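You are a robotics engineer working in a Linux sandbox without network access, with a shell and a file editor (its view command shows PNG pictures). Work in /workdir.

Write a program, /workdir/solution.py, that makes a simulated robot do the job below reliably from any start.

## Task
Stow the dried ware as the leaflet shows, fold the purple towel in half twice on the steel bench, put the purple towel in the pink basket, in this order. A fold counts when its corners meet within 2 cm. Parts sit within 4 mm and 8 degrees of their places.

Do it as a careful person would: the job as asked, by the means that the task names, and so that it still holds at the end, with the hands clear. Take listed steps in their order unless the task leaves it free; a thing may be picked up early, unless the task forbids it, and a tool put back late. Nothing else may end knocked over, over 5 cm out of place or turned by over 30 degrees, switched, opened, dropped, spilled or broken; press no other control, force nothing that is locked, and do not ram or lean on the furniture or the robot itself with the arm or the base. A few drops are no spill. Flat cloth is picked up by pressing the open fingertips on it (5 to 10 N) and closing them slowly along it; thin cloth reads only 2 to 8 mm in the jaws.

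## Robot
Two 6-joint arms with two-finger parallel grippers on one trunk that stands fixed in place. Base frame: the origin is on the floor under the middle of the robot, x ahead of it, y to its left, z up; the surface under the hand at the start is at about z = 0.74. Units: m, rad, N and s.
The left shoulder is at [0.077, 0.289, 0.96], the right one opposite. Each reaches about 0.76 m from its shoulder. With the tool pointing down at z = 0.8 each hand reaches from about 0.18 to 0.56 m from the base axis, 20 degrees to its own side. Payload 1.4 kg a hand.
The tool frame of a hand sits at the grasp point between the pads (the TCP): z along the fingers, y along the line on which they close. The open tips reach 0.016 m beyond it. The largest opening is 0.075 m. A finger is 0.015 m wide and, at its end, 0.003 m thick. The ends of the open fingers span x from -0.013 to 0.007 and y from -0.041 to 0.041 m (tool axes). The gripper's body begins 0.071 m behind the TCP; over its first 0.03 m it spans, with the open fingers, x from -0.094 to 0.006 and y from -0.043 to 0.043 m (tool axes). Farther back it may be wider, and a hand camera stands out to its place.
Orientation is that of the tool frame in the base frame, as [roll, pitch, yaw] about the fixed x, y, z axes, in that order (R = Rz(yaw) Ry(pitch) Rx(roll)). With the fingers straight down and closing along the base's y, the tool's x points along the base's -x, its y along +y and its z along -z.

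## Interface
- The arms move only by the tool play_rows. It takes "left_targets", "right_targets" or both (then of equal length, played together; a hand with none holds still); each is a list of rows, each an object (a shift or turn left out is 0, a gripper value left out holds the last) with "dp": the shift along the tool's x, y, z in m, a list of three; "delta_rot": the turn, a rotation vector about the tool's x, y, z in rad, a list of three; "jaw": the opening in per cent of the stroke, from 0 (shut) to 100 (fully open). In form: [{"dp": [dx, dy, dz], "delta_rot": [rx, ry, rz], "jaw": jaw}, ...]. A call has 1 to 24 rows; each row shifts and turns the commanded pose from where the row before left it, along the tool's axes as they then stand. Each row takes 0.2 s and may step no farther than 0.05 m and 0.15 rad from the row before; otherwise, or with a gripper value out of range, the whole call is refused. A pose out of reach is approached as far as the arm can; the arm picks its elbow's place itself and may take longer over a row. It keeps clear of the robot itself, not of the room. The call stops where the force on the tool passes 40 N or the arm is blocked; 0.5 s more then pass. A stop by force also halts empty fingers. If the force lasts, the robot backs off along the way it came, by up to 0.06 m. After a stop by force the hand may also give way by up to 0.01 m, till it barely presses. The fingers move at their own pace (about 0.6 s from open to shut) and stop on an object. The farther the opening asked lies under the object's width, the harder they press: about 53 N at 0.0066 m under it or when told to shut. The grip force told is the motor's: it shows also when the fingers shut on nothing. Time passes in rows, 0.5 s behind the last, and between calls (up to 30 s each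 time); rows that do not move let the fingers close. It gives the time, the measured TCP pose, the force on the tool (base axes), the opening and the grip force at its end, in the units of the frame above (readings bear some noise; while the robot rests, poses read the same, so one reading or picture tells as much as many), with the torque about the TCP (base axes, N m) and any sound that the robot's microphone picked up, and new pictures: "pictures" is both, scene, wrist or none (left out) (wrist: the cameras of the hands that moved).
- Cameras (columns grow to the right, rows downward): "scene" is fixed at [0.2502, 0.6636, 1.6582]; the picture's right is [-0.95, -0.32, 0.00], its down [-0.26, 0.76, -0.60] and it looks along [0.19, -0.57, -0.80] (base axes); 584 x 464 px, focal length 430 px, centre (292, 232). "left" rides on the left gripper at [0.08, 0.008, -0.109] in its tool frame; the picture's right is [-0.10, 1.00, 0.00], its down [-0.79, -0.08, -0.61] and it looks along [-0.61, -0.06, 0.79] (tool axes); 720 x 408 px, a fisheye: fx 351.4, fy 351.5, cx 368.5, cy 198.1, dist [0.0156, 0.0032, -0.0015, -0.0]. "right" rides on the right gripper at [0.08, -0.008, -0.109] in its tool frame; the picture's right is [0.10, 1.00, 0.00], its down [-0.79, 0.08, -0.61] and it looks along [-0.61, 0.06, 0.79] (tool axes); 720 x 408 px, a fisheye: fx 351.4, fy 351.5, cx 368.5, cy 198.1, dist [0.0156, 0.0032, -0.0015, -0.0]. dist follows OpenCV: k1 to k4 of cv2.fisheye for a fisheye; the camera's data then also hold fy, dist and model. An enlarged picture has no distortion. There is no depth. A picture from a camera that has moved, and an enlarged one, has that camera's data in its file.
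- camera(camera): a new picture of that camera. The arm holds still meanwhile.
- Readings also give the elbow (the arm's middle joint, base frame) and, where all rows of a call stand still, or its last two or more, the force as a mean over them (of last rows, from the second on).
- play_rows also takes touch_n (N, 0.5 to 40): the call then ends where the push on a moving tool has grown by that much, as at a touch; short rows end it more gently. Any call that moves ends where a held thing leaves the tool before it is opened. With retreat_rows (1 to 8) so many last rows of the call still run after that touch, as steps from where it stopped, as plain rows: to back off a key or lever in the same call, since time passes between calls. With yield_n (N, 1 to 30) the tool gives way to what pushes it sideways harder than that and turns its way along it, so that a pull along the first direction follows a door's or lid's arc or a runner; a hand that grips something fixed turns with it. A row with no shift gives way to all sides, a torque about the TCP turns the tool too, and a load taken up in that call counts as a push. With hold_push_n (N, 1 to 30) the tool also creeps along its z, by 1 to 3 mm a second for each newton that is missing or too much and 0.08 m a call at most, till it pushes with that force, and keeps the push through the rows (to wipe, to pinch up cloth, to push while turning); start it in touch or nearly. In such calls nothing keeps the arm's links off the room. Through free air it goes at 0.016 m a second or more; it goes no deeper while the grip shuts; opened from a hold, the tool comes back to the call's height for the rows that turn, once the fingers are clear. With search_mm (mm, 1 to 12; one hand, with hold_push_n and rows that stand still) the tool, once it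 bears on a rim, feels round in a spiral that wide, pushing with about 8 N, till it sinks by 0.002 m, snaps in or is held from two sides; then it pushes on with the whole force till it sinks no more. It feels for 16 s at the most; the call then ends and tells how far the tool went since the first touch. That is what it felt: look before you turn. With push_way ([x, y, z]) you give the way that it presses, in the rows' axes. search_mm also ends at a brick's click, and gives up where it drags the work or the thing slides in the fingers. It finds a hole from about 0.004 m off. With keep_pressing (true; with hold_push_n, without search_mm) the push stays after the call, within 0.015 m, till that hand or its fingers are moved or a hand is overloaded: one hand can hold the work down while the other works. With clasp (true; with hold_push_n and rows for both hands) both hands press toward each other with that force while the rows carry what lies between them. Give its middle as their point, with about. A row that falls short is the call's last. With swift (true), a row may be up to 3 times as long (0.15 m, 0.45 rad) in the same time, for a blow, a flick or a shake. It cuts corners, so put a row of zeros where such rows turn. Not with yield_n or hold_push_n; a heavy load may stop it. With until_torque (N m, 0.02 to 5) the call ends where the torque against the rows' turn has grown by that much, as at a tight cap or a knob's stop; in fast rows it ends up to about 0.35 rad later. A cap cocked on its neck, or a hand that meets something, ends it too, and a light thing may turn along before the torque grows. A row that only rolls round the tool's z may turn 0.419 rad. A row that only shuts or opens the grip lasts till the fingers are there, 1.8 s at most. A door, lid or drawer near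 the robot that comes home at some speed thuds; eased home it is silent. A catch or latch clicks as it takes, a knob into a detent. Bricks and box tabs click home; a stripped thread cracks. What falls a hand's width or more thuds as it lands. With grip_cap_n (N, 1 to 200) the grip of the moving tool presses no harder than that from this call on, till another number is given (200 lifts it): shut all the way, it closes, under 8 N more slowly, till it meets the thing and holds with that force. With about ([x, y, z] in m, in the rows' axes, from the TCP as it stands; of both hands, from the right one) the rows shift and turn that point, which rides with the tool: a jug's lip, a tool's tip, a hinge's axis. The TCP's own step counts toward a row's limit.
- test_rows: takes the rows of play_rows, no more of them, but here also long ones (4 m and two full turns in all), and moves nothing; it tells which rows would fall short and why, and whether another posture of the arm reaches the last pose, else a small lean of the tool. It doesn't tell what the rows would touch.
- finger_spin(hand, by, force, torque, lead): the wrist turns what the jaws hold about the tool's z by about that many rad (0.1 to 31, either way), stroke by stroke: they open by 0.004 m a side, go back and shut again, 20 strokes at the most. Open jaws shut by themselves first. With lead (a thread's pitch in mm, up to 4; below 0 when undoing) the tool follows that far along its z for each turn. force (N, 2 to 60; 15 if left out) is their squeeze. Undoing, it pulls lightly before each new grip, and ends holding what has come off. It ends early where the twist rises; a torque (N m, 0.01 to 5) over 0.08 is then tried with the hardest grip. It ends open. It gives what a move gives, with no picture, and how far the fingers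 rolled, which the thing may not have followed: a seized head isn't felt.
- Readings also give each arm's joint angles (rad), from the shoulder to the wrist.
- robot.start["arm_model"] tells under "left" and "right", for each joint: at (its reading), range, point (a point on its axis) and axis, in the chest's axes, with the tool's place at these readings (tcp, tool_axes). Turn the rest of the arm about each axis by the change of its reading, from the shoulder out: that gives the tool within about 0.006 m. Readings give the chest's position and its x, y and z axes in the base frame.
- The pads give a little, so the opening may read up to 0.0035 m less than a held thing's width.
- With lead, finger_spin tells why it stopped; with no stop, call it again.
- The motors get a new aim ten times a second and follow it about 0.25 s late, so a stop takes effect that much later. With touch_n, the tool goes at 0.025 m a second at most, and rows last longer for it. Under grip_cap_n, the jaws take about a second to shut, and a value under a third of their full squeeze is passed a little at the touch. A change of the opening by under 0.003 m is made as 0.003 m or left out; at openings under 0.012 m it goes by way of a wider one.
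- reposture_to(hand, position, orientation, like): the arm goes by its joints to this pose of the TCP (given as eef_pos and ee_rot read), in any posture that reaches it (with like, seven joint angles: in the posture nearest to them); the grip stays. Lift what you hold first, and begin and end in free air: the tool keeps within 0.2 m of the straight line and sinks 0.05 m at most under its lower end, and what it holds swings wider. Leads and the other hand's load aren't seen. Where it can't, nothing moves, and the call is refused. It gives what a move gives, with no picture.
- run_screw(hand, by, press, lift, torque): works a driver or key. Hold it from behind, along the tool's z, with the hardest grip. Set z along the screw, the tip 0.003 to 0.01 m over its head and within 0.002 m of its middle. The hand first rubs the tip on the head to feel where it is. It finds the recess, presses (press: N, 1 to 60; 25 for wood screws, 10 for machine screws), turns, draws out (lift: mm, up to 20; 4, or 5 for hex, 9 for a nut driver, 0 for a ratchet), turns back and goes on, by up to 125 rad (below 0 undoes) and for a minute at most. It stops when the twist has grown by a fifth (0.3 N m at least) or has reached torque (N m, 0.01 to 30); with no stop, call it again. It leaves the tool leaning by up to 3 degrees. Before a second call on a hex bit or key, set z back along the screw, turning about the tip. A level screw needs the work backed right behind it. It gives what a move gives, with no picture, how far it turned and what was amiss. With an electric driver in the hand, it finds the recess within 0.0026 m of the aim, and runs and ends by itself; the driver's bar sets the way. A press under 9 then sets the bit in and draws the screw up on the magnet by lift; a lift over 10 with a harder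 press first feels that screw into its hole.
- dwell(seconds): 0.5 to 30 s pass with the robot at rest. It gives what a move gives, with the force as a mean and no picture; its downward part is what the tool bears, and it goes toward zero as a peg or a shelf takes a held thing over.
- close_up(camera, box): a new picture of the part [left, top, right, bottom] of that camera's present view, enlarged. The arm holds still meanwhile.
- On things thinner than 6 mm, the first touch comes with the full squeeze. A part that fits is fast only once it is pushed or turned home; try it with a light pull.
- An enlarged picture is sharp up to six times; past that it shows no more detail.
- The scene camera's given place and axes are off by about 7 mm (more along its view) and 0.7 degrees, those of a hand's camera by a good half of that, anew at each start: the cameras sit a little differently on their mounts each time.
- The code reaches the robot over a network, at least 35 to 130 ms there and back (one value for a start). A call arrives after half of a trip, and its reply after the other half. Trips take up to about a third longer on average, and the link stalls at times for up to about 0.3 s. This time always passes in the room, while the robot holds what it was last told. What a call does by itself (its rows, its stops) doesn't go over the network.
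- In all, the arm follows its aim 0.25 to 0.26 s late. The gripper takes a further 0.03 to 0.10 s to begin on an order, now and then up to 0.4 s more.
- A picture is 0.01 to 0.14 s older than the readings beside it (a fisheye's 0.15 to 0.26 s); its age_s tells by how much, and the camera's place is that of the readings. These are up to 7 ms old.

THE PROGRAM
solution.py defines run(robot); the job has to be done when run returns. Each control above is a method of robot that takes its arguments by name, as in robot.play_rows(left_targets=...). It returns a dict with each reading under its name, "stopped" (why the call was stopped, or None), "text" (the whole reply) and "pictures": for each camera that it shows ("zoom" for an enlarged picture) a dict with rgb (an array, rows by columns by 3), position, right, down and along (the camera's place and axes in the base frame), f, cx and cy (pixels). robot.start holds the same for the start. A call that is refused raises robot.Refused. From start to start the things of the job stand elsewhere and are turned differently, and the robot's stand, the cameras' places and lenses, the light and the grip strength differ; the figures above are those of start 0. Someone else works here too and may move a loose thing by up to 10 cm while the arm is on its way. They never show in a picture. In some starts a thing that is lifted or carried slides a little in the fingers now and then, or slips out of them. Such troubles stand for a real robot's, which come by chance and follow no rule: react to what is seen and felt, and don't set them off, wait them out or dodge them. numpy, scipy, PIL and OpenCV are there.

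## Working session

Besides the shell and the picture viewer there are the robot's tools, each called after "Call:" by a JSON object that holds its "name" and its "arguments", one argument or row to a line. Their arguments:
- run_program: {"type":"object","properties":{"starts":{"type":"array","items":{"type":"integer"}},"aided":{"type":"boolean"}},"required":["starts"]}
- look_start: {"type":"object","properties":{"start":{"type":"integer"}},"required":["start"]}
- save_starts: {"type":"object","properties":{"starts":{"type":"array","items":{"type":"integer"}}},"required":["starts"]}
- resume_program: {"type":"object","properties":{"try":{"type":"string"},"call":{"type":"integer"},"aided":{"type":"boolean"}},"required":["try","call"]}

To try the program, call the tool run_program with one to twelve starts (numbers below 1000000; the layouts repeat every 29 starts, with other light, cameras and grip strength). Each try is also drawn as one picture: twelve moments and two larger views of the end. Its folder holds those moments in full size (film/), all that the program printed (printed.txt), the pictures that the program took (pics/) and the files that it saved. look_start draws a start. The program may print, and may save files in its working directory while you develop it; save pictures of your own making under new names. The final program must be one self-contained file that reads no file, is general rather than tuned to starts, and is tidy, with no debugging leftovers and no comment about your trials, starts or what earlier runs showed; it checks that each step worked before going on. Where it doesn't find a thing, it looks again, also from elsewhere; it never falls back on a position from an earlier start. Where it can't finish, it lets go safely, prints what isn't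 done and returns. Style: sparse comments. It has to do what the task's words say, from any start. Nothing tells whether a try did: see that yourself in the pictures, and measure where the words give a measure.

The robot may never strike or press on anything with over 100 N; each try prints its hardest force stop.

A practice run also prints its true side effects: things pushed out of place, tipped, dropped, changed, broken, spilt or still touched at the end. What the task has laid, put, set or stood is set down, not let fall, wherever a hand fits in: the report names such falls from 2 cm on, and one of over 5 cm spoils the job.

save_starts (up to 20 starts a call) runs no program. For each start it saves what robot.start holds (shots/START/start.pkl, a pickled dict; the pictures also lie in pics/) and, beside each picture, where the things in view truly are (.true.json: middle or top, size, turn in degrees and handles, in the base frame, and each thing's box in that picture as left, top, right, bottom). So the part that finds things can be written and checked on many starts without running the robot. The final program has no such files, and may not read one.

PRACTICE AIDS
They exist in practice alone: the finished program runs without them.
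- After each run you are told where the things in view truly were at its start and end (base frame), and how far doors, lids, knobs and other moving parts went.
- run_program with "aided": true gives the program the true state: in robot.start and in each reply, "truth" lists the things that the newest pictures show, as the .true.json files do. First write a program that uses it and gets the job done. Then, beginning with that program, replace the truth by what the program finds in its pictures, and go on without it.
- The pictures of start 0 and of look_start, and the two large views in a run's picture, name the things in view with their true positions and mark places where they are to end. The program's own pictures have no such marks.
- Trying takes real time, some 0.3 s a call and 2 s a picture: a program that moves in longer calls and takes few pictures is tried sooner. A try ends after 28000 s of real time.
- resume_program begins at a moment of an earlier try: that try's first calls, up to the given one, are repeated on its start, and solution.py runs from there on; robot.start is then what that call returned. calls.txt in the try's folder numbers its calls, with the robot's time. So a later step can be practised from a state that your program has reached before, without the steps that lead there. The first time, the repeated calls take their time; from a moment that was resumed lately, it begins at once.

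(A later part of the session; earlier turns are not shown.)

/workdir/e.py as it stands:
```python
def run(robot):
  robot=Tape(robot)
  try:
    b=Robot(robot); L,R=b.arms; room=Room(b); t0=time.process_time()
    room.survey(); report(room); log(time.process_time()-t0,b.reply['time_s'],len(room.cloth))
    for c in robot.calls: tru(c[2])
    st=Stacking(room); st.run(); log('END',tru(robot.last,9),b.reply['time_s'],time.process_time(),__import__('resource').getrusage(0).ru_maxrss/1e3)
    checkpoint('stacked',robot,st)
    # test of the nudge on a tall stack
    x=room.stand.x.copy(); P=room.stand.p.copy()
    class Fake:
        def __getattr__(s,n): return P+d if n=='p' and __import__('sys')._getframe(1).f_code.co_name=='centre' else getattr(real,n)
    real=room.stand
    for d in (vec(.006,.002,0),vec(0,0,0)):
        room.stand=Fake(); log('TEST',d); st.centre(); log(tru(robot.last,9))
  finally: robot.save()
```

```bash
cd /workdir && ls && cat mk.sh && wc -l src/*.py e*.py && cat src/g_towel.py
```

```text
__pycache__
basin_cases.pkl
basin_views.pkl
cal1.py
cal2.py
cal3.py
cal4.py
cals.pkl
e.py
e1.py
e2.py
e3.py
e4.py
e5.py
e5lib.py
e6.py
fin.py
kin.py
l2.sh
lad.py
ladle.npy
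last.sh
mk.sh
mkroom.py
mont.py
off.py
old_g_towel.py
pics
runs
shots
solution.py
src
start0
t1.py
t10.py
t11.py
t11b.py
t12.py
t13.py
t14.py
t15.py
t16.py
t17.py
t18.py
t19.py
t2.py
t20.py
t21.py
t22.py
t23.py
t24.py
t25.py
t26.py
t27.py
t28.py
t29.py
t3.py
t30.py
t31.py
t32.py
t33.py
t34.py
t35.py
t36.py
t4.py
t5.py
t6.py
t7.py
t8.py
t9.py
tl.sh
v
v009_0.pkl
v009_1.pkl
v009_21.pkl
v009_3.pkl
var
#!/bin/bash
# dev build: core + dev helpers + e.py
cat src/[a-h]_*.py src/dev.py ${1:-e.py} > solution.py; python3 -m py_compile solution.py
   177 src/a_core.py
   206 src/b_arm.py
   427 src/c_sight.py
   243 src/d_room.py
   108 src/dev.py
   400 src/e_ware.py
   334 src/f_ladles.py
    79 src/g_shape.py
   353 src/g_towel.py
    55 src/x0.py
    16 e.py
    17 e1.py
     9 e2.py
    36 e3.py
    21 e4.py
    50 e5.py
    35 e5lib.py
     8 e6.py
  2574 total


CORNER_GAP, EDGE_GAP, LAYER = 0.035, 0.05, 0.009
HANG, BASKET_RIM, BASKET_FLOOR = 0.295, BENCH + 0.032, BENCH + 0.004


def tips(p, R):
    """The hand's pose that has the lower edge of the fingertips at p."""
    return p - R @ vec(np.clip(-0.025 * R[2, 0], -0.004, 0.004), 0, TIP), R


def trunk_gap(p, R):
    return hand_points(p, R, 0.03)[1][:, 0].min() - 0.185


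def awkward(arm, p, R):
    """How ill a place of the fingertips suits an arm: above 3 it cannot be taken."""
    pose = tips(p, R)
    spare = arm.spare(*pose)
    return max(0, 0.3 - spare) + 9 * (spare < 0.08) - 150 * min(0, trunk_gap(*pose))


class Pinch:
    """A pinch across the hem, by a corner; the hem runs along, the side edge inward."""

    def __init__(self, arm, corner, inward, along, swing, lean):
        along = unit(along + np.cross(inward, UP) * np.sign(np.cross(inward, UP) @ along))
        inward = unit(inward - along * (inward @ along))
        self.arm, self.swing, self.lean = arm, swing, lean
        self.p, self.R = at(corner, BENCH + 0.002) + 0.0125 * inward + 0.014 * along, tool(bearing(along) + swing, lean)
        # Where on the cloth the inner finger takes hold.
        inner = self.p - corner + about(UP, swing) @ inward * CORNER_GAP / 2
        self.depth, self.margin = inner @ inward, inner @ along
        self.cost = awkward(arm, self.p, self.R) + (swing / 35) ** 2 + abs(lean - 12) / 50


class Hem:
    """Two neighbouring corners; the left hand is for the first."""

    def __init__(self, shape, first, second):
        self.shape, self.corners = shape, (first, second)
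        self.middle, chord = (first.p + second.p) / 2, first.p - second.p
        self.yaw = wrap(bearing(chord) - 90)
        length = (second.index - first.index) % len(shape.outline) * Shape.CELL
        self.doubt = (first.doubt + second.doubt + abs(length - SIDE) / 0.03 + abs(self.yaw) / 150
                      + 9 * (not 0.15 < np.linalg.norm(chord) < SIDE + 0.012))

    def pinches(self, arms, middle=None, spin=0.0, leans=(12, 2, 22)):
        """The best pinch for each hand, as the hem lies or after a slide."""
        R, middle = about(UP, spin), self.middle if middle is None else middle
        return [min((Pinch(arm, middle + R @ (c.p - self.middle), *(R @ e for e in (c.back, c.forth)[::arm.sign]), swing, lean)
                     for swing in range(-30, 31, 10) for lean in leans), key=lambda pinch: pinch.cost)
                for arm, c in zip(arms, self.corners)]


class Cloth(Job):
    """Looking at cloth, and pinching, carrying and sliding it."""

    def __init__(self, room):
        super().__init__(room)
        middle = room.stand.point(0, -0.124, 0)
        self.far, self.lane = middle[0] - 0.125, float(np.clip(-0.09, middle[1] - 0.075, middle[1] + 0.075))
        self.last_seen = at(np.median(room.cloth, axis=0) if len(room.cloth) else (self.far - 0.15, self.lane), BENCH)

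    def overlook(self, place):
        """Both hands look at a place, from its two sides."""
        paths = {}
        for arm in self.body.arms:
            p = vec(np.clip(place[0] + 0.04, 0.3, self.far - 0.03), np.clip(place[1], -0.3, 0.15) + 0.2 * arm.sign, 0.96)
            paths[arm] = [arm.leaned(at(arm.p, max(arm.p[2], 0.9)), arm.R), arm.leaned(p, tool(-45 * arm.sign), 0.1)]
        self.body.move({arm: path[:1] for arm, path in paths.items()})
        self.body.move({arm: path[1:] for arm, path in paths.items()}, jaw=0, rest=3)
        return [self.room.look(arm) for arm in self.body.arms]

    def see(self):
        """The towel's whole outline."""
        sweep = [vec(x, self.lane + y, BENCH) for y in (0, 0.25, -0.25) for x in (0.3, self.far)]
        for place in [self.last_seen, *sweep]:
            views = []
            with suppress(Again):
                for _ in range(3):
                    views += self.overlook(place)
                    shape = Shape(views, place)
                    if shape.sure.mean() > 0.97:
                        self.last_seen = shape.middle
                        keep('see', self, views, shape)
                        return shape
                    place = shape.outline[~shape.sure].mean(0)
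        raise GiveUp("the towel was not found")

    def corner_near(self, views, p, within, above=0.0):
        corner = min(Shape(views, p, z=BENCH + 0.003 + above).corners(), key=lambda c: dist(c.p, p) + 0.005 * c.doubt, default=None)
        keep('corner', self, views, Shape(views, p))
        if corner is None or dist(corner.p, p) > within:
            raise Again("a corner is not where it should be")
        return corner

    def hover(self, places, gap):
        """places: {arm: (fingertips' place, axes)}. Brings the open hands near them, and looks."""
        poses = {arm: tips(p + 0.03 * UP - 0.04 * R[:, 2], R) for arm, (p, R) in places.items()}
        self.body.move({arm: [(at(p, 0.86), R), (p, R)] for arm, (p, R) in poses.items()}, jaw=gap, rest=3)
        return [self.room.look(arm) for arm in places]

    def press(self, places, thick, push):
        """Sets the open fingertips on the cloth; gives the options that keep them pressed."""
        body, poses = self.body, {arm: tips(p + (0.012 + thick) * UP, R) for arm, (p, R) in places.items()}
        body.move({arm: [pose] for arm, pose in poses.items()}, step=0.02, rest=1)
        for arm, pose in poses.items():
            body.trim(arm, *pose, 0.0015, 1)
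        body.move({arm: [(arm.goal()[0] - (0.012 + 0.7 * thick) * UP, None)] for arm in poses}, step=0.005)
        options = {"hold_push_n": push, "push_way": unit(sum(-R[2] for _, R in places.values())).tolist()}
        body.play({arm: [{}] * 4 for arm in poses}, **options)
        return options

    def pinch(self, places, thick=0.0, push=6, drift=0 * UP):
        """Presses, and closes the fingers slowly along the cloth; the hand follows by drift per metre of gap."""
        options = self.press(places, thick, push)
        for _ in range(4):
            gap = max(arm.gap for arm in places)
            with suppress(Again):
                self.body.grip(list(places), 0, int(gap / 0.004) + 1, drift * gap, **options)
                break
        tlog('pinched', self.body.reply, self.room)

    def held_at(self, arm, p, R):
        """The pose with the fingertips at p, leaned no more than reach and trunk need."""
        poses = (tips(p, about(ASIDE, tilt) @ R) for tilt in range(0, 41, 4))
        pose = next((pose for pose in poses if trunk_gap(*pose) > 0), tips(p, R))
        for _ in range(2):
            pose = tips(p, arm.leaned(*pose, 0.07)[1])
        return pose

    def carry(self, paths, exact=False, **options):
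        """paths: {arm: [(fingertips' place, axes), ...]}."""
        paths = {arm: [self.held_at(arm, *pose) for pose in path] for arm, path in paths.items()}
        self.body.move(paths, **{"step": 0.02, "jaw": 0, "rest": 1, **options})
        if exact: tlog('  carried', self.body.reply, self.room)
        if min(arm.gap for arm in paths) < 0.0008:
            raise Again("the towel is not in the fingers")
        for arm in paths if exact else ():
            self.body.trim(arm, *paths[arm][-1], 0.002, 1)

    def let_go(self, arms, gap, by, sweep=0 * UP):
        """Opens while the hands shift, so that the held edge has room to fall, and lifts them."""
        self.body.grip(arms, gap, 8, by)
        tlog('  opened', self.body.reply, self.room)
        self.body.move({arm: [(arm.goal()[0] + sweep + 0.003 * UP, None), (arm.goal()[0] + sweep + 0.05 * UP, None)]
                        for arm in arms}, step=0.01)

    def slide(self, start, end, spin):
        """Presses the open fingertips on the towel, and moves and turns it on the bench."""
        start, end = at(start, BENCH + 0.003), at(end, BENCH + 0.003)
        cost, arm, facing, lean = min(
            ((awkward(arm, start, tool(facing, lean)) + awkward(arm, end, tool(facing + spin, lean)) + lean / 100, arm, facing, lean)
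             for arm in self.body.arms for facing in range(-135, 136, 15) for lean in (0, 12, 24)), key=lambda way: way[0])
        log('slide', start, end, spin, cost, arm.side, facing, lean)
        if cost > 3:
            raise Again("the towel is out of reach")
        self.park(self.other(arm))
        self.travel(arm, *tips(start + 0.07 * UP, tool(facing, lean)), jaw=OPEN)
        options = self.press({arm: (start, tool(facing, lean))}, 0.0, 5)
        tlog('  pressed', self.body.reply, self.room)
        self.body.go(arm, at(tips(end, tool(facing + spin, lean))[0], arm.goal()[0][2]), tool(facing + spin, lean), step=0.01, angle=0.06, rest=1, **options)
        self.body.shift(arm, 0.07 * UP, step=0.015)
        self.last_seen = end


class Folding(Cloth):
    """Spreads and folds the towel, and puts it in the basket."""

    def hem_of(self, shape):
        corners = [c for c in shape.corners() if c.doubt < 1.5]
        hem = min((Hem(shape, a, b) for a, b in product(corners, corners) if a is not b), key=lambda h: h.doubt, default=None)
        log('   hems', sorted(round(float(Hem(shape, a, b).doubt), 2) for a, b in product(corners, corners) if a is not b)[:3])
        return hem if hem and hem.doubt < 4 else None

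    def arrange(self, hem):
        """Slides the towel to where both hands can take its hem."""
        places = [(vec(x, self.lane + y, BENCH), spin) for x in (0.3, 0.32) for y in (-0.03, 0, 0.03)
                  for spin in np.arange(-30, 31, 10) - hem.yaw]
        middle, spin = min(places, key=lambda o: sum(p.cost for p in hem.pinches(self.body.arms, *o, (12,)))
                           + 2 * dist(o[0], hem.middle) + abs(o[1]) / 200)
        end = middle + about(UP, spin) @ (hem.shape.middle - hem.middle)
        self.slide(hem.shape.middle, end, np.clip(spin, -90, 90))

    def lay_out(self, pinches):
        """Hangs the towel by its hem and lays half of it down; gives the two corners that lie."""
        hang = {p.arm: (vec(self.far, self.lane + (SIDE / 2 - p.margin - 0.001) * p.arm.sign, BENCH + HANG),
                        tool(-90 * p.arm.sign + np.clip(p.swing, -10, 10), 15)) for p in pinches}
        self.carry({p.arm: [(p.p + 0.01 * UP, p.R), (p.p + 0.03 * UP, p.R)] for p in pinches}, step=0.01)
        self.carry({p.arm: [(p.p + vec(0.03, 0, 0.07), p.R), (at((p.p + top) / 2, 0.93), blend((top, p.R), (top, R), 0.5)[1])]
                    for p, (top, R) in zip(pinches, hang.values())}, step=0.025, rest=0)
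        for _ in range(2):
            self.carry({arm: [(top - 0.04 * AHEAD, R), (top, R)] for arm, (top, R) in hang.items()}, step=0.025, rest=5)
            self.carry({arm: [(at(top, BENCH + 0.006) + vec(-0.252 * np.sin(t), 0, 0.25 * np.cos(t)), R)
                              for t in np.radians([8, 22, 36, 50, 64])] for arm, (top, R) in hang.items()}, rest=3)
            views = [self.room.snap(arm) for arm in hang]
            with suppress(Again):
                a, b = (self.corner_near(views, vec(self.far - 0.065, self.lane + SIDE / 2 * arm.sign, BENCH), 0.06) for arm in hang)
                log('   far', a.p, b.p, round(a.doubt, 2), round(b.doubt, 2), dist(a.p, b.p))
                if abs(dist(a.p, b.p) - SIDE) < 0.01 and max(a.doubt, b.doubt) < 1.3:
                    return a.p, b.p
        raise Again("the towel does not lie flat")

    def first_fold(self, hem):
        arms, pinches = self.body.arms, hem.pinches(self.body.arms)
        log('   pinches', [(p.swing, p.lean, round(float(p.cost), 2)) for p in pinches])
        if max(p.cost for p in pinches) > 0.8:
            return self.arrange(hem)
        views = self.hover({p.arm: (p.p, p.R) for p in pinches}, CORNER_GAP)
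        for view, corner in zip(views, hem.corners):
            seen = self.corner_near([view], corner.p, 0.012).p
            log('   hover', ((seen - corner.p) * 1e3).round(1))
            corner.p = (corner.p + seen) / 2
        pinches = hem.pinches(arms)
        self.pinch({p.arm: (p.p, p.R) for p in pinches})
        ends = self.lay_out(pinches)
        side = unit(ends[0] - ends[1])
        way, paths = np.cross(side, UP), {}
        for p, end in zip(pinches, ends):
            end = at(end, BENCH + 0.014) - (p.depth + 0.002) * way + (TUNE['y1'] - p.margin * p.arm.sign) * side
            paths[p.arm] = [(end - 0.108 * (1 - np.sin(t)) * way + 0.078 * np.cos(t) * UP, p.arm.R) for t in np.radians([0, 25, 50, 70, 90])]
        self.carry(paths, True)
        self.let_go(arms, 0.045, 0.021 * way)
        self.last_seen = (ends[0] + ends[1]) / 2 - SIDE / 4 * way

    def second_fold(self, shape):
        """The right hand folds the left end over the right one."""
        arm, (middle, axes, _) = self.body.right, shape.box()
        across = axes[:, 0] * -np.sign(axes[1, 0])
        way, corners = np.cross(UP, across), shape.corners()
        left, right = (min(corners, key=lambda c: dist(c.p, middle + SIDE / 4 * way + s * SIDE / 2 * across)).p for s in (-1, 1))
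        EDGE_GAP, AL, R0, R1 = TUNE['gap'], TUNE['al'], TUNE['r0'], TUNE['r1']
        start = at(left, BENCH + 0.003) - AL * way + (EDGE_GAP / 2 + TUNE['in']) * across
        rolled = lambda roll: about(-way, roll) @ tool(bearing(way), TUNE['lean'])
        log('   fold2', left, right, bearing(way), awkward(arm, start, rolled(R0)))
        self.park(self.other(arm))
        view, = self.hover({arm: (start, rolled(R0))}, EDGE_GAP)
        seen = self.corner_near([view], left, 0.025, LAYER).p
        log('   hover', ((seen - left) * 1e3).round(1))
        if abs((seen - left) @ across) > 0.008:
            raise Again("the towel was moved")
        self.pinch({arm: (start, rolled(R0))}, 0.005, TUNE['push'], TUNE['dr'] * across)
        if arm.gap < 0.0037:
            self.body.grip([arm], EDGE_GAP, 10, 0.002 * UP)
            raise Again("only one layer is in the fingers")
        start = at(arm.p + TIP * arm.R[:, 2], BENCH)
        rel('grip', start, self, way, across, 'BC')

        def arc(target, angles):
            pleat = SIDE - (target - start) @ across
            end = at(target, BENCH + TUNE['z2']) - (AL + TUNE['x2']) * way - (pleat + TUNE['y2']) * across
            return [(start + (end - start) * (1 - np.cos(t)) / 2 + 0.095 * np.sin(t) * UP, rolled(R0 + (R1 - R0) * t / np.pi))
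                    for t in np.radians(angles)]

        right = right - 0.4 * EDGE_GAP * across
        self.carry({arm: arc(right, [15, 35, 60, 90])}, step=0.015, rest=3)
        with suppress(Again):
            right = self.corner_near([self.room.snap(arm)], right, 0.03, LAYER).p
        rel('target', right, self, way, across, 'AD')
        self.carry({arm: arc(right, [120, 145, 165, 180])}, True, step=0.013)
        rel('tips', arm.p + TIP * arm.R[:, 2], self, way, across, 'ABCD')
        helper, pin = self.other(arm), at(arm.p + TIP * arm.R[:, 2], BENCH + 0.006) - TUNE['pin'] * across + TUNE['pinx'] * way
        R = min((tool(az, lean) for az in (-75, -60, -45) for lean in range(24, 45, 4)), key=lambda R: awkward(helper, pin, R) + R[2, 2])
        self.travel(helper, *tips(pin + 0.06 * UP - 0.02 * across, R), jaw=TUNE['ping'], rest=3)
        self.room.look(helper)
        self.body.go(helper, *tips(pin + 0.02 * UP, R), step=0.015, rest=1)
        self.body.trim(helper, *tips(pin + 0.02 * UP, R), 0.002, 1)
        self.body.shift(helper, -0.025 * UP, step=0.006, rest=2)
        rel('pinned', arm.p + TIP * arm.R[:, 2], self, way, across, 'ABCD'); log('   REL pin', ((helper.p - tips(pin, R)[0]) * 1e3).round(), helper.force)
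        self.let_go([arm], TUNE['g2'], TUNE['b2'] * across + TUNE['u2'] * UP, TUNE['s2'] * across)
        rel('left it', right, self, way, across, 'ABCD'); self.room.snap(helper)
        self.body.shift(helper, 0.05 * UP, step=0.01)
        self.last_seen = middle + SIDE / 4 * across

    def folds_in(self, shape):
        """How often the outline says that the towel is folded in half."""
        _, _, (long, short) = shape.box()
        log('   box', shape.box()[0], round(bearing(shape.box()[1][:, 0])), long, short, 'fill %.3f' % (shape.area / long / short))
        if shape.area < 0.9 * long * short or abs(short - 0.139) > 0.012:
            return 0
        return 1 if abs(long - SIDE) < 0.015 else 2 if long < 0.155 else 0

    def find_basket(self):
        """The basket's middle, and the heading of its sides."""
        arm = self.body.left
        for x, y in product((0.03, -0.15), (0.22, 0.05, 0.35)):
            place, views = self.room.stand.point(x, y, BASKET_RIM - BENCH), []
            with suppress(Again):
                for aside in (0, 15, -15):
                    views += filter(None, [self.view_of(arm, place, aside, 0.4)])
                    shape = Shape(views, place, pink, BASKET_RIM)
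                    place, axes, sides = shape.box()
                    keep('basket', self, views, shape)
                    log('   basket', place, bearing(axes[:, 0]), sides, shape.sure.mean())
                    if shape.sure.mean() > 0.8 and sides[1] > 0.18:
                        return place, (bearing(axes[:, 0]) + 45) % 90 - 45
        raise GiveUp("the basket was not found")

    def stow(self, shape, basket, heading_there):
        """Takes the folded towel by a pleat across its middle, and sets it down in the basket."""
        arm, body, (middle, axes, _) = self.body.left, self.body, shape.box()
        facing, start, end = bearing(axes[:, 0]) % 90 - 180, at(middle, BENCH + 0.008), at(basket, BASKET_FLOOR + 0.01)
        facing += 90 * (facing < -135)
        lean = min(range(24, 46, 2), key=lambda t: awkward(arm, start, tool(facing, t)) + awkward(arm, end, tool(heading_there, t)) + t / 30)
        R, there = tool(facing, lean), tool(heading_there, lean)
        log('   stow', start, facing, lean, awkward(arm, start, R), awkward(arm, end, there))
        self.park(self.other(arm))
        self.hover({arm: (start, R)}, OPEN)
        self.pinch({arm: (start, R)}, 0.01, 8)
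        high, lane = BENCH + 0.095, min(start[0], self.far - 0.08)
        self.carry({arm: [(start + 0.02 * UP, R), (at(start, high), R)]}, step=0.012)
        if TUNE.get('dry'):
            end, there = at(vec(0.38, self.lane + 0.03, 0), BENCH + 0.01), tool(-10, lean)
            self.carry({arm: [(at(end, high), there)]}, angle=0.08)
        else:
            self.carry({arm: [(vec(lane, (start[1] + end[1]) / 2, high), tool((facing + heading_there) / 2, lean)),
                              (vec(end[0] - 0.16, end[1], high), there), (at(end, high), there)]}, angle=0.08, rest=3)
        self.carry({arm: [(end, there)]}, True, step=0.01)
        body.grip([arm], OPEN, 12)
        body.move({arm: [(arm.goal()[0] + 0.03 * UP, None), (arm.goal()[0] + 0.06 * UP - 0.04 * there[:, 2], None)]}, step=0.01)
        self.last_seen = end

    def put_down(self):
        """After a mishap: lowers what is in the fingers, and lets go."""
        arms = [arm for arm in self.body.arms if 0.0008 < arm.gap < 0.015]
        for arm in self.body.arms:
            arm.aim = arm.read_pose()
        if arms:
            with suppress(Again):
                self.carry({arm: [(vec(max(arm.p[0] - 0.7 * (arm.p[2] - BENCH), 0.26), arm.p[1], BENCH + 0.012), arm.R)] for arm in arms})
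        with suppress(Again):
            self.let_go([arm for arm in self.body.arms if arm.p[2] < 0.9] or self.body.arms, 0.04, 0.003 * UP)

    def run(self):
        basket = (vec(.68, .3, 0), 0) if TUNE.get('dry') else self.find_basket()
        for _ in range(TUNE.get('tries', 14)):
            shape = self.see()
            folds = self.folds_in(shape)
            try:
                if folds == 2:
                    return TUNE.get('nostow') or self.stow(shape, *basket)
                if folds == 1:
                    self.second_fold(shape)
                    if TUNE.get('nostow'): return
                elif hem := self.hem_of(shape):
                    self.first_fold(hem)
                else:
                    break
            except Again as why:
                log('   AGAIN', why)
                self.put_down()
        raise GiveUp("the towel could not be folded")
```

```bash
cd /workdir && cat src/a_core.py src/b_arm.py
```

```text
"""Stows the ware on its stand, folds the towel twice and puts it in the basket."""
from contextlib import suppress
from itertools import product

import cv2
import numpy as np
from scipy import ndimage
from scipy.optimize import least_squares
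from scipy.spatial.transform import Rotation

BENCH = 0.74
TIP = 0.016
OPEN = 0.075
BOWLS, LADLES = 6, 3
UP = np.array([0.0, 0.0, 1.0])


class GiveUp(Exception):
    """A step cannot be finished."""


    """An attempt went wrong; it may work after a new look."""


def vec(*a):
    return np.array(a, float)


def at(p, z):
    return vec(p[0], p[1], z)


def unit(v):
    v = np.asarray(v, float)
    return v / (np.linalg.norm(v, axis=-1, keepdims=True) + 1e-12)


def dist(a, b):
    return float(np.hypot(a[0] - b[0], a[1] - b[1]))


def heading(deg):
    return vec(np.cos(np.radians(deg)), np.sin(np.radians(deg)), 0)


def bearing(v):
    return float(np.degrees(np.arctan2(v[1], v[0])))


def wrap(deg):
    return (deg + 180) % 360 - 180


def turn(v):
    return cv2.Rodrigues(np.asarray(v, float).reshape(3, 1))[0]


def turn_of(R):
    return Rotation.from_matrix(R).as_rotvec()


def about(axis, deg):
    return turn(unit(axis) * np.radians(deg))


def tool(az=0.0, tilt=0.0, roll=0.0):
    """Tool axes: fingers leaning by tilt from straight down toward az, then rolled."""
    return about(UP, az) @ about((0, 1, 0), -tilt) @ about(UP, roll) @ np.diag([-1.0, 1.0, -1.0])


class Chain:
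    """An arm's geometry; angles are the six real joints."""

    AXIS_AT = np.array([[0.06, 0, 0], [0.08, 0, 0], [0.08, 0, 0.264],
                        [0.325, 0, 0.324], [0.399, 0, 0.324], [0.434, 0, 0.324]])
    TCP_AT = vec(0.5653, 0, 0.28)
    TCP_AXES = np.array([[0, 0, 1.0], [0, 1, 0], [-1, 0, 0]])
    ZERO = vec(0, 0, np.pi / 2, 0, np.pi / 2, 0)
    MASSES = ((1.3, vec(0.08, 0, 0.13)), (0.9, vec(0.2, 0, 0.315)), (0.45, vec(0.38, 0, 0.35)),
              (0.4, vec(0.42, 0, 0.325)), (0.7, vec(0.49, 0, 0.31)))

    def __init__(self, side, start):
        self.sign = s = 1 if side == "left" else -1
        self.origin = np.round(start["chest position"], 3) + vec(0, 0.3 * s, 0)
        self.axes = np.array([[0, 0, -s], [0, 1, 0], [0, 1, 0], [0, 1, 0], [0, 0, s], [-s, 0, 0]], float)
        self.range = np.delete(np.array(start["arm_model"][side]["range"]), 2, axis=0)

    def frames(self, q):
        R, t, out = np.eye(3), self.origin, []
        for point, axis, angle in zip(self.AXIS_AT, self.axes, q - self.ZERO):
            r = turn(axis * angle)
            t, R = t + R @ (point - r @ point), R @ r
            out.append((t, R))
        return out

    def pose(self, q):
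        t, R = self.frames(q)[-1]
        return t + R @ self.TCP_AT, R @ self.TCP_AXES

    def load(self, q, burden=0.0):
        """Torque of the arm's weight and a mass in its hand at each joint."""
        frames, torque = self.frames(q), np.zeros(6)
        mass, moment = burden, burden * (frames[5][0] + frames[5][1] @ self.TCP_AT)
        for i in range(5, 0, -1):
            (t, R), (m, centre) = frames[i], self.MASSES[i - 1]
            mass, moment = mass + m, moment + m * (t + R @ centre)
            lever, axis = moment - mass * (t + R @ self.AXIS_AT[i]), R @ self.axes[i]
            torque[i] = 9.81 * (axis[1] * lever[0] - axis[0] * lever[1])
        return torque

    def solve(self, p, R):
        """Joint angles for a pose, and how far (rad) the elbow is from straight; below 0: out of reach."""
        w = p - 0.1663 * R[:, 2] - 0.044 * R[:, 0] - self.origin - self.AXIS_AT[0]
        az = np.arctan2(w[1], w[0])
        out, side = vec(np.cos(az), np.sin(az), 0), vec(-np.sin(az), np.cos(az), 0)
        z = R[:, 2]
        yaw, pitch = np.arcsin(np.clip(z @ side, -1, 1)), np.arctan2(-z[2], z @ out)
        r, h = w @ out - 0.074 * np.cos(pitch) - 0.02, w[2] + 0.074 * np.sin(pitch)
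        a, b, d = 0.264, 0.2522, np.hypot(r, h)
        shoulder = np.pi / 2 - np.arctan2(h, r) - np.arccos(np.clip((a * a + d * d - b * b) / (2 * a * d), -1, 1))
        elbow = np.pi + 0.2402 - np.arccos(np.clip((a * a + b * b - d * d) / (2 * a * b), -1, 1))
        x0 = -(out * np.sin(pitch) + UP * np.cos(pitch))
        roll = np.arctan2(R[:, 0] @ np.cross(z, x0), R[:, 0] @ x0)
        q = vec(-self.sign * az, shoulder, elbow, pitch - shoulder - elbow + np.pi / 2,
                np.pi / 2 + self.sign * yaw, -self.sign * roll)
        return q, 12 * (a + b - d)


class Camera:
    """A picture with the place and axes (right, down, along) it was taken from."""

    def __init__(self, data, p=None, R=None):
        self.data, self.rgb = data, data["rgb"]
        self.p = np.array(data["position"], float) if p is None else p
        if R is None:
            u, _, v = np.linalg.svd(np.c_[data["right"], data["down"], data["along"]])
            R = u @ v
        self.R = R
        self.f = vec(data["f"], data.get("fy", data["f"]))
        self.centre = vec(data["cx"], data["cy"])
        self.dist = data.get("dist")
        self.size = vec(*self.rgb.shape[1::-1])

    def _bend(self, t):
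        k, t2 = self.dist, t * t
        return t * (1 + t2 * (k[0] + t2 * (k[1] + t2 * (k[2] + t2 * k[3]))))

    def project(self, points):
        d = (np.asarray(points, float) - self.p) @ self.R
        if self.dist is None:
            return self.centre + self.f * d[..., :2] / np.maximum(d[..., 2:], 1e-4)
        r = np.hypot(d[..., :1], d[..., 1:2]) + 1e-12
        return self.centre + self.f * d[..., :2] / r * self._bend(np.arctan2(r, d[..., 2:]))

    def rays(self, pixels):
        m = (np.asarray(pixels, float) - self.centre) / self.f
        if self.dist is None:
            return unit(np.concatenate([m, np.ones_like(m[..., :1])], -1)) @ self.R.T
        t = r = np.hypot(m[..., :1], m[..., 1:]) + 1e-12
        for _ in range(6):
            t = t + r - self._bend(t)
        return np.concatenate([m / r * np.sin(t), np.cos(t)], -1) @ self.R.T

    def on_level(self, pixels, z):
        d = self.rays(pixels)
        return self.p + d * ((z - self.p[2]) / np.minimum(d[..., 2:], -1e-3))

    def sees(self, pixels, margin=3):
        return np.all((pixels > margin) & (pixels < self.size - margin), axis=-1)


def sample(image, pixels):
    flat = np.asarray(pixels, np.float32).reshape(-1, 2)
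    grid = np.r_[flat, np.zeros((-len(flat) % 512 or 512, 2), np.float32)].reshape(-1, 512, 2) - 0.5
    out = cv2.remap(image, grid[..., 0], grid[..., 1], cv2.INTER_LINEAR, borderMode=cv2.BORDER_REPLICATE)
    return out.reshape((-1,) + image.shape[2:])[:len(flat)].reshape(np.shape(pixels)[:-1] + image.shape[2:])


class Arm:
    """One arm. All poses given to it and read from it are true ones, by its calibration."""

    # Joint offsets, shift and lean of the foot, shift and turn of the camera on its mount, sag per N m.
    MEAN = np.radians(np.r_[0, -0.4, np.zeros(8), -0.7, np.zeros(6), 0.075, 0.14, 0.45])
    SPREAD = np.r_[[0.01, 0.017, 0.017, 0.05, 0.04, 0.06], [0.015] * 3, [0.005] * 2, [0.004] * 3, [0.005] * 3,
                   np.radians([0.03, 0.06, 0.2])]

    def __init__(self, robot, side):
        self.robot, self.side = robot, side
        self.chain = Chain(side, robot.start)
        self.sign = self.chain.sign
        self.foot = self.chain.origin + Chain.AXIS_AT[0]
        self.x, self.mean, self.spread = self.MEAN.copy(), self.MEAN, self.SPREAD
        self.slack = np.zeros(6)
        self.burden = 0.0
        self.reply = robot.start
        self.aim = self.read_pose()
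        cam = Camera(robot.start["pictures"][side])
        self.mount = self.aim[1].T @ (cam.p - self.aim[0]), self.aim[1].T @ cam.R

    def read_pose(self):
        return (np.array(self.reply[self.side + "_eef_pos"], float),
                Rotation.from_euler("xyz", self.reply[self.side + "_ee_rot"]).as_matrix())

    @property
    def q(self):
        return np.delete(np.array(self.reply[self.side + "_joint angles"], float), 2)

    @property
    def gap(self):
        return self.reply[self.side + "_finger_gap"]

    @property
    def force(self):
        return np.array(self.reply[self.side + "_force"], float)

    @property
    def pose(self):
        return self.true_pose(self.q)

    @property
    def p(self):
        return self.pose[0]

    @property
    def R(self):
        return self.pose[1]

    def bent(self, load, slack):
        return self.x[:6] + np.r_[0, self.x[17:20], 0, 0] * load + slack

    def lean(self):
        return turn(np.r_[self.x[9:11], 0])

    def placed(self, p, R):
        """From the chain's frame to the room."""
        lean = self.lean()
        return self.foot + self.x[6:9] + (p - self.foot) @ lean.T, lean @ R

    def true_pose(self, q):
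        return self.placed(*self.chain.pose(q + self.bent(self.chain.load(q, self.burden), self.slack)))

    def camera_in_hand(self):
        return self.mount[0] + self.x[11:14], turn(self.x[14:17]) @ self.mount[1]

    def solve(self, p, R):
        """Motor angles for a true pose, and the room (rad) left to the limits."""
        lean = self.lean()
        q, stretch = self.chain.solve(self.foot + (p - self.foot - self.x[6:9]) @ lean, lean.T @ R)
        q = q - self.bent(self.chain.load(q, self.burden), self.slack)
        return q, min((q - self.chain.range[:, 0]).min(), (self.chain.range[:, 1] - q).min(), stretch)

    def spare(self, p, R):
        return self.solve(p, R)[1]

    def goal(self):
        """The true pose that the present command stands for."""
        return self.true_pose(self.chain.solve(*self.aim)[0])

    def azimuth(self, p):
        return bearing(np.asarray(p, float)[:2] - self.foot[:2])

    def leaned(self, p, R, spare=0.03):
        """The pose, leaned outward no more than its reach needs."""
        axis = np.cross(heading(self.azimuth(p)), UP)
        for lean in range(0, 50, 2):
            if self.spare(p, about(axis, lean) @ R) > spare:
                return p, about(axis, lean) @ R
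        raise Again(f"the {self.side} hand cannot reach {np.round(p, 3)}")

    def midway(self, a, b):
        """The pose halfway between two, turned the way round that the wrist can go."""
        return (a[0] + b[0]) / 2, self.true_pose((self.solve(*a)[0] + self.solve(*b)[0]) / 2)[1]

    def row_to(self, aim, jaw=None):
        (p0, R0), (p1, R1) = self.aim, aim
        self.aim = aim
        row = {"dp": (R0.T @ (p1 - p0)).tolist(), "delta_rot": turn_of(R0.T @ R1).tolist()}
        if jaw is not None:
            row["jaw"] = float(np.clip(jaw / OPEN * 100, 0, 100))
        return row


def steps_between(a, b, step, angle):
    return max(1, int(np.ceil(max(np.linalg.norm(b[0] - a[0]) / step,
                                  np.linalg.norm(turn_of(a[1].T @ b[1])) / angle) - 1e-6)))


def blend(a, b, t):
    return a[0] + (b[0] - a[0]) * t, a[1] @ turn(turn_of(a[1].T @ b[1]) * t)


class Robot:
    """Both arms; plays paths of true poses."""

    def __init__(self, robot):
        self.robot = robot
        self.left, self.right = self.arms = Arm(robot, "left"), Arm(robot, "right")
        self.reply = robot.start

    def take(self, reply):
        self.reply = self.left.reply = self.right.reply = reply
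        return reply

    def play(self, rows, **options):
        """rows: {arm: list}. Tells whether it ended at a touch that was asked for; other stops raise Again."""
        count = len(next(iter(rows.values())))
        size = int(np.ceil(count / np.ceil(count / 24)))
        for i in range(0, count, size):
            reply = self.take(self.robot.play_rows(
                **{arm.side + "_targets": r[i:i + size] for arm, r in rows.items()}, **options))
            stopped = reply["stopped"] or ("out of reach" if "hand out of reach" in reply["text"] else None)
            if stopped:
                for arm in rows:
                    arm.aim = arm.read_pose()
                if "as much as was asked" in stopped:
                    return True
                raise Again(stopped)
        for arm in rows:
            if "hold_push_n" in options or np.linalg.norm(arm.read_pose()[0] - arm.aim[0]) > 0.02:
                arm.aim = arm.read_pose()
        return False

    def aims(self, paths, step, angle):
        """Commands along paths {arm: [(p, R), ...]} of equal length; R None keeps the axes."""
        now, aims = {arm: arm.goal() for arm in paths}, []
        for legs in zip(*paths.values()):
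            to = {arm: (np.asarray(p, float), now[arm][1] if R is None else R) for arm, (p, R) in zip(paths, legs)}
            stages = [to]
            if any(np.linalg.norm(turn_of(now[arm][1].T @ to[arm][1])) > 1.6 for arm in paths):
                stages = [{arm: arm.midway(now[arm], to[arm]) for arm in paths}, to]
            for to in stages:
                n = max(steps_between(now[arm], to[arm], step, angle) for arm in paths)
                aims += [{arm: arm.chain.pose(arm.solve(*arm.leaned(*blend(now[arm], to[arm], (i + 1) / n)))[0])
                          for arm in paths} for i in range(n)]
                now = to
        return aims

    def can(self, paths):
        """Whether the arms can follow these paths without meeting the trunk or each other."""
        kept = {arm: arm.aim for arm in paths}
        try:
            aims = self.aims(paths, 0.035, 0.12)
            aims = aims[::-1][::int(np.ceil(len(aims) / 24))][::-1]
            rows = {arm.side + "_targets": [arm.row_to(aim[arm]) for aim in aims] for arm in paths}
            return "fall short" not in self.robot.test_rows(**rows)["text"]
        except (Again, self.robot.Refused):
            return False
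        finally:
            for arm in paths:
                arm.aim = kept[arm]

    def move(self, paths, step=0.035, angle=0.12, jaw=None, rest=0, **options):
        rows = {arm: [] for arm in paths}
        for aims in self.aims(paths, step, angle):
            n = max(steps_between(arm.aim, aim, 0.049, 0.147) for arm, aim in aims.items())
            for arm, aim in aims.items():
                rows[arm] += [arm.row_to(blend(arm.aim, aim, 1 / (n - i)), jaw) for i in range(n)]
        for arm in paths:
            rows[arm] += [{}] * rest
        return self.play(rows, **options)

    def go(self, arm, p, R=None, **options):
        return self.move({arm: [(p, R)]}, **options)

    def shift(self, arm, by, **options):
        return self.go(arm, arm.goal()[0] + by, **options)

    def trim(self, arm, p, R, within=0.001, tries=3):
        """Corrects the command till the soft joints have brought the hand to a pose."""
        for _ in range(tries):
            (at_p, at_R), (aim_p, aim_R) = arm.pose, arm.goal()
            if np.linalg.norm(p - at_p) < within and np.linalg.norm(turn_of(R @ at_R.T)) < 0.02:
                break
            self.go(arm, aim_p + p - at_p, R @ at_R.T @ aim_R, step=0.01, rest=1)

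    def grip(self, arms, gap, rows=1, by=0 * UP, **options):
        """Brings the jaws to a gap, in so many even rows, while the hands shift by a little."""
        return self.play({arm: [arm.row_to((arm.aim[0] + arm.aim[1] @ arm.R.T @ by / rows, arm.aim[1]), g)
                                for g in np.linspace(arm.gap, gap, rows + 1)[1:]] for arm in arms}, **options)

    def dwell(self, seconds=0.5):
        return self.take(self.robot.dwell(seconds=seconds))
```

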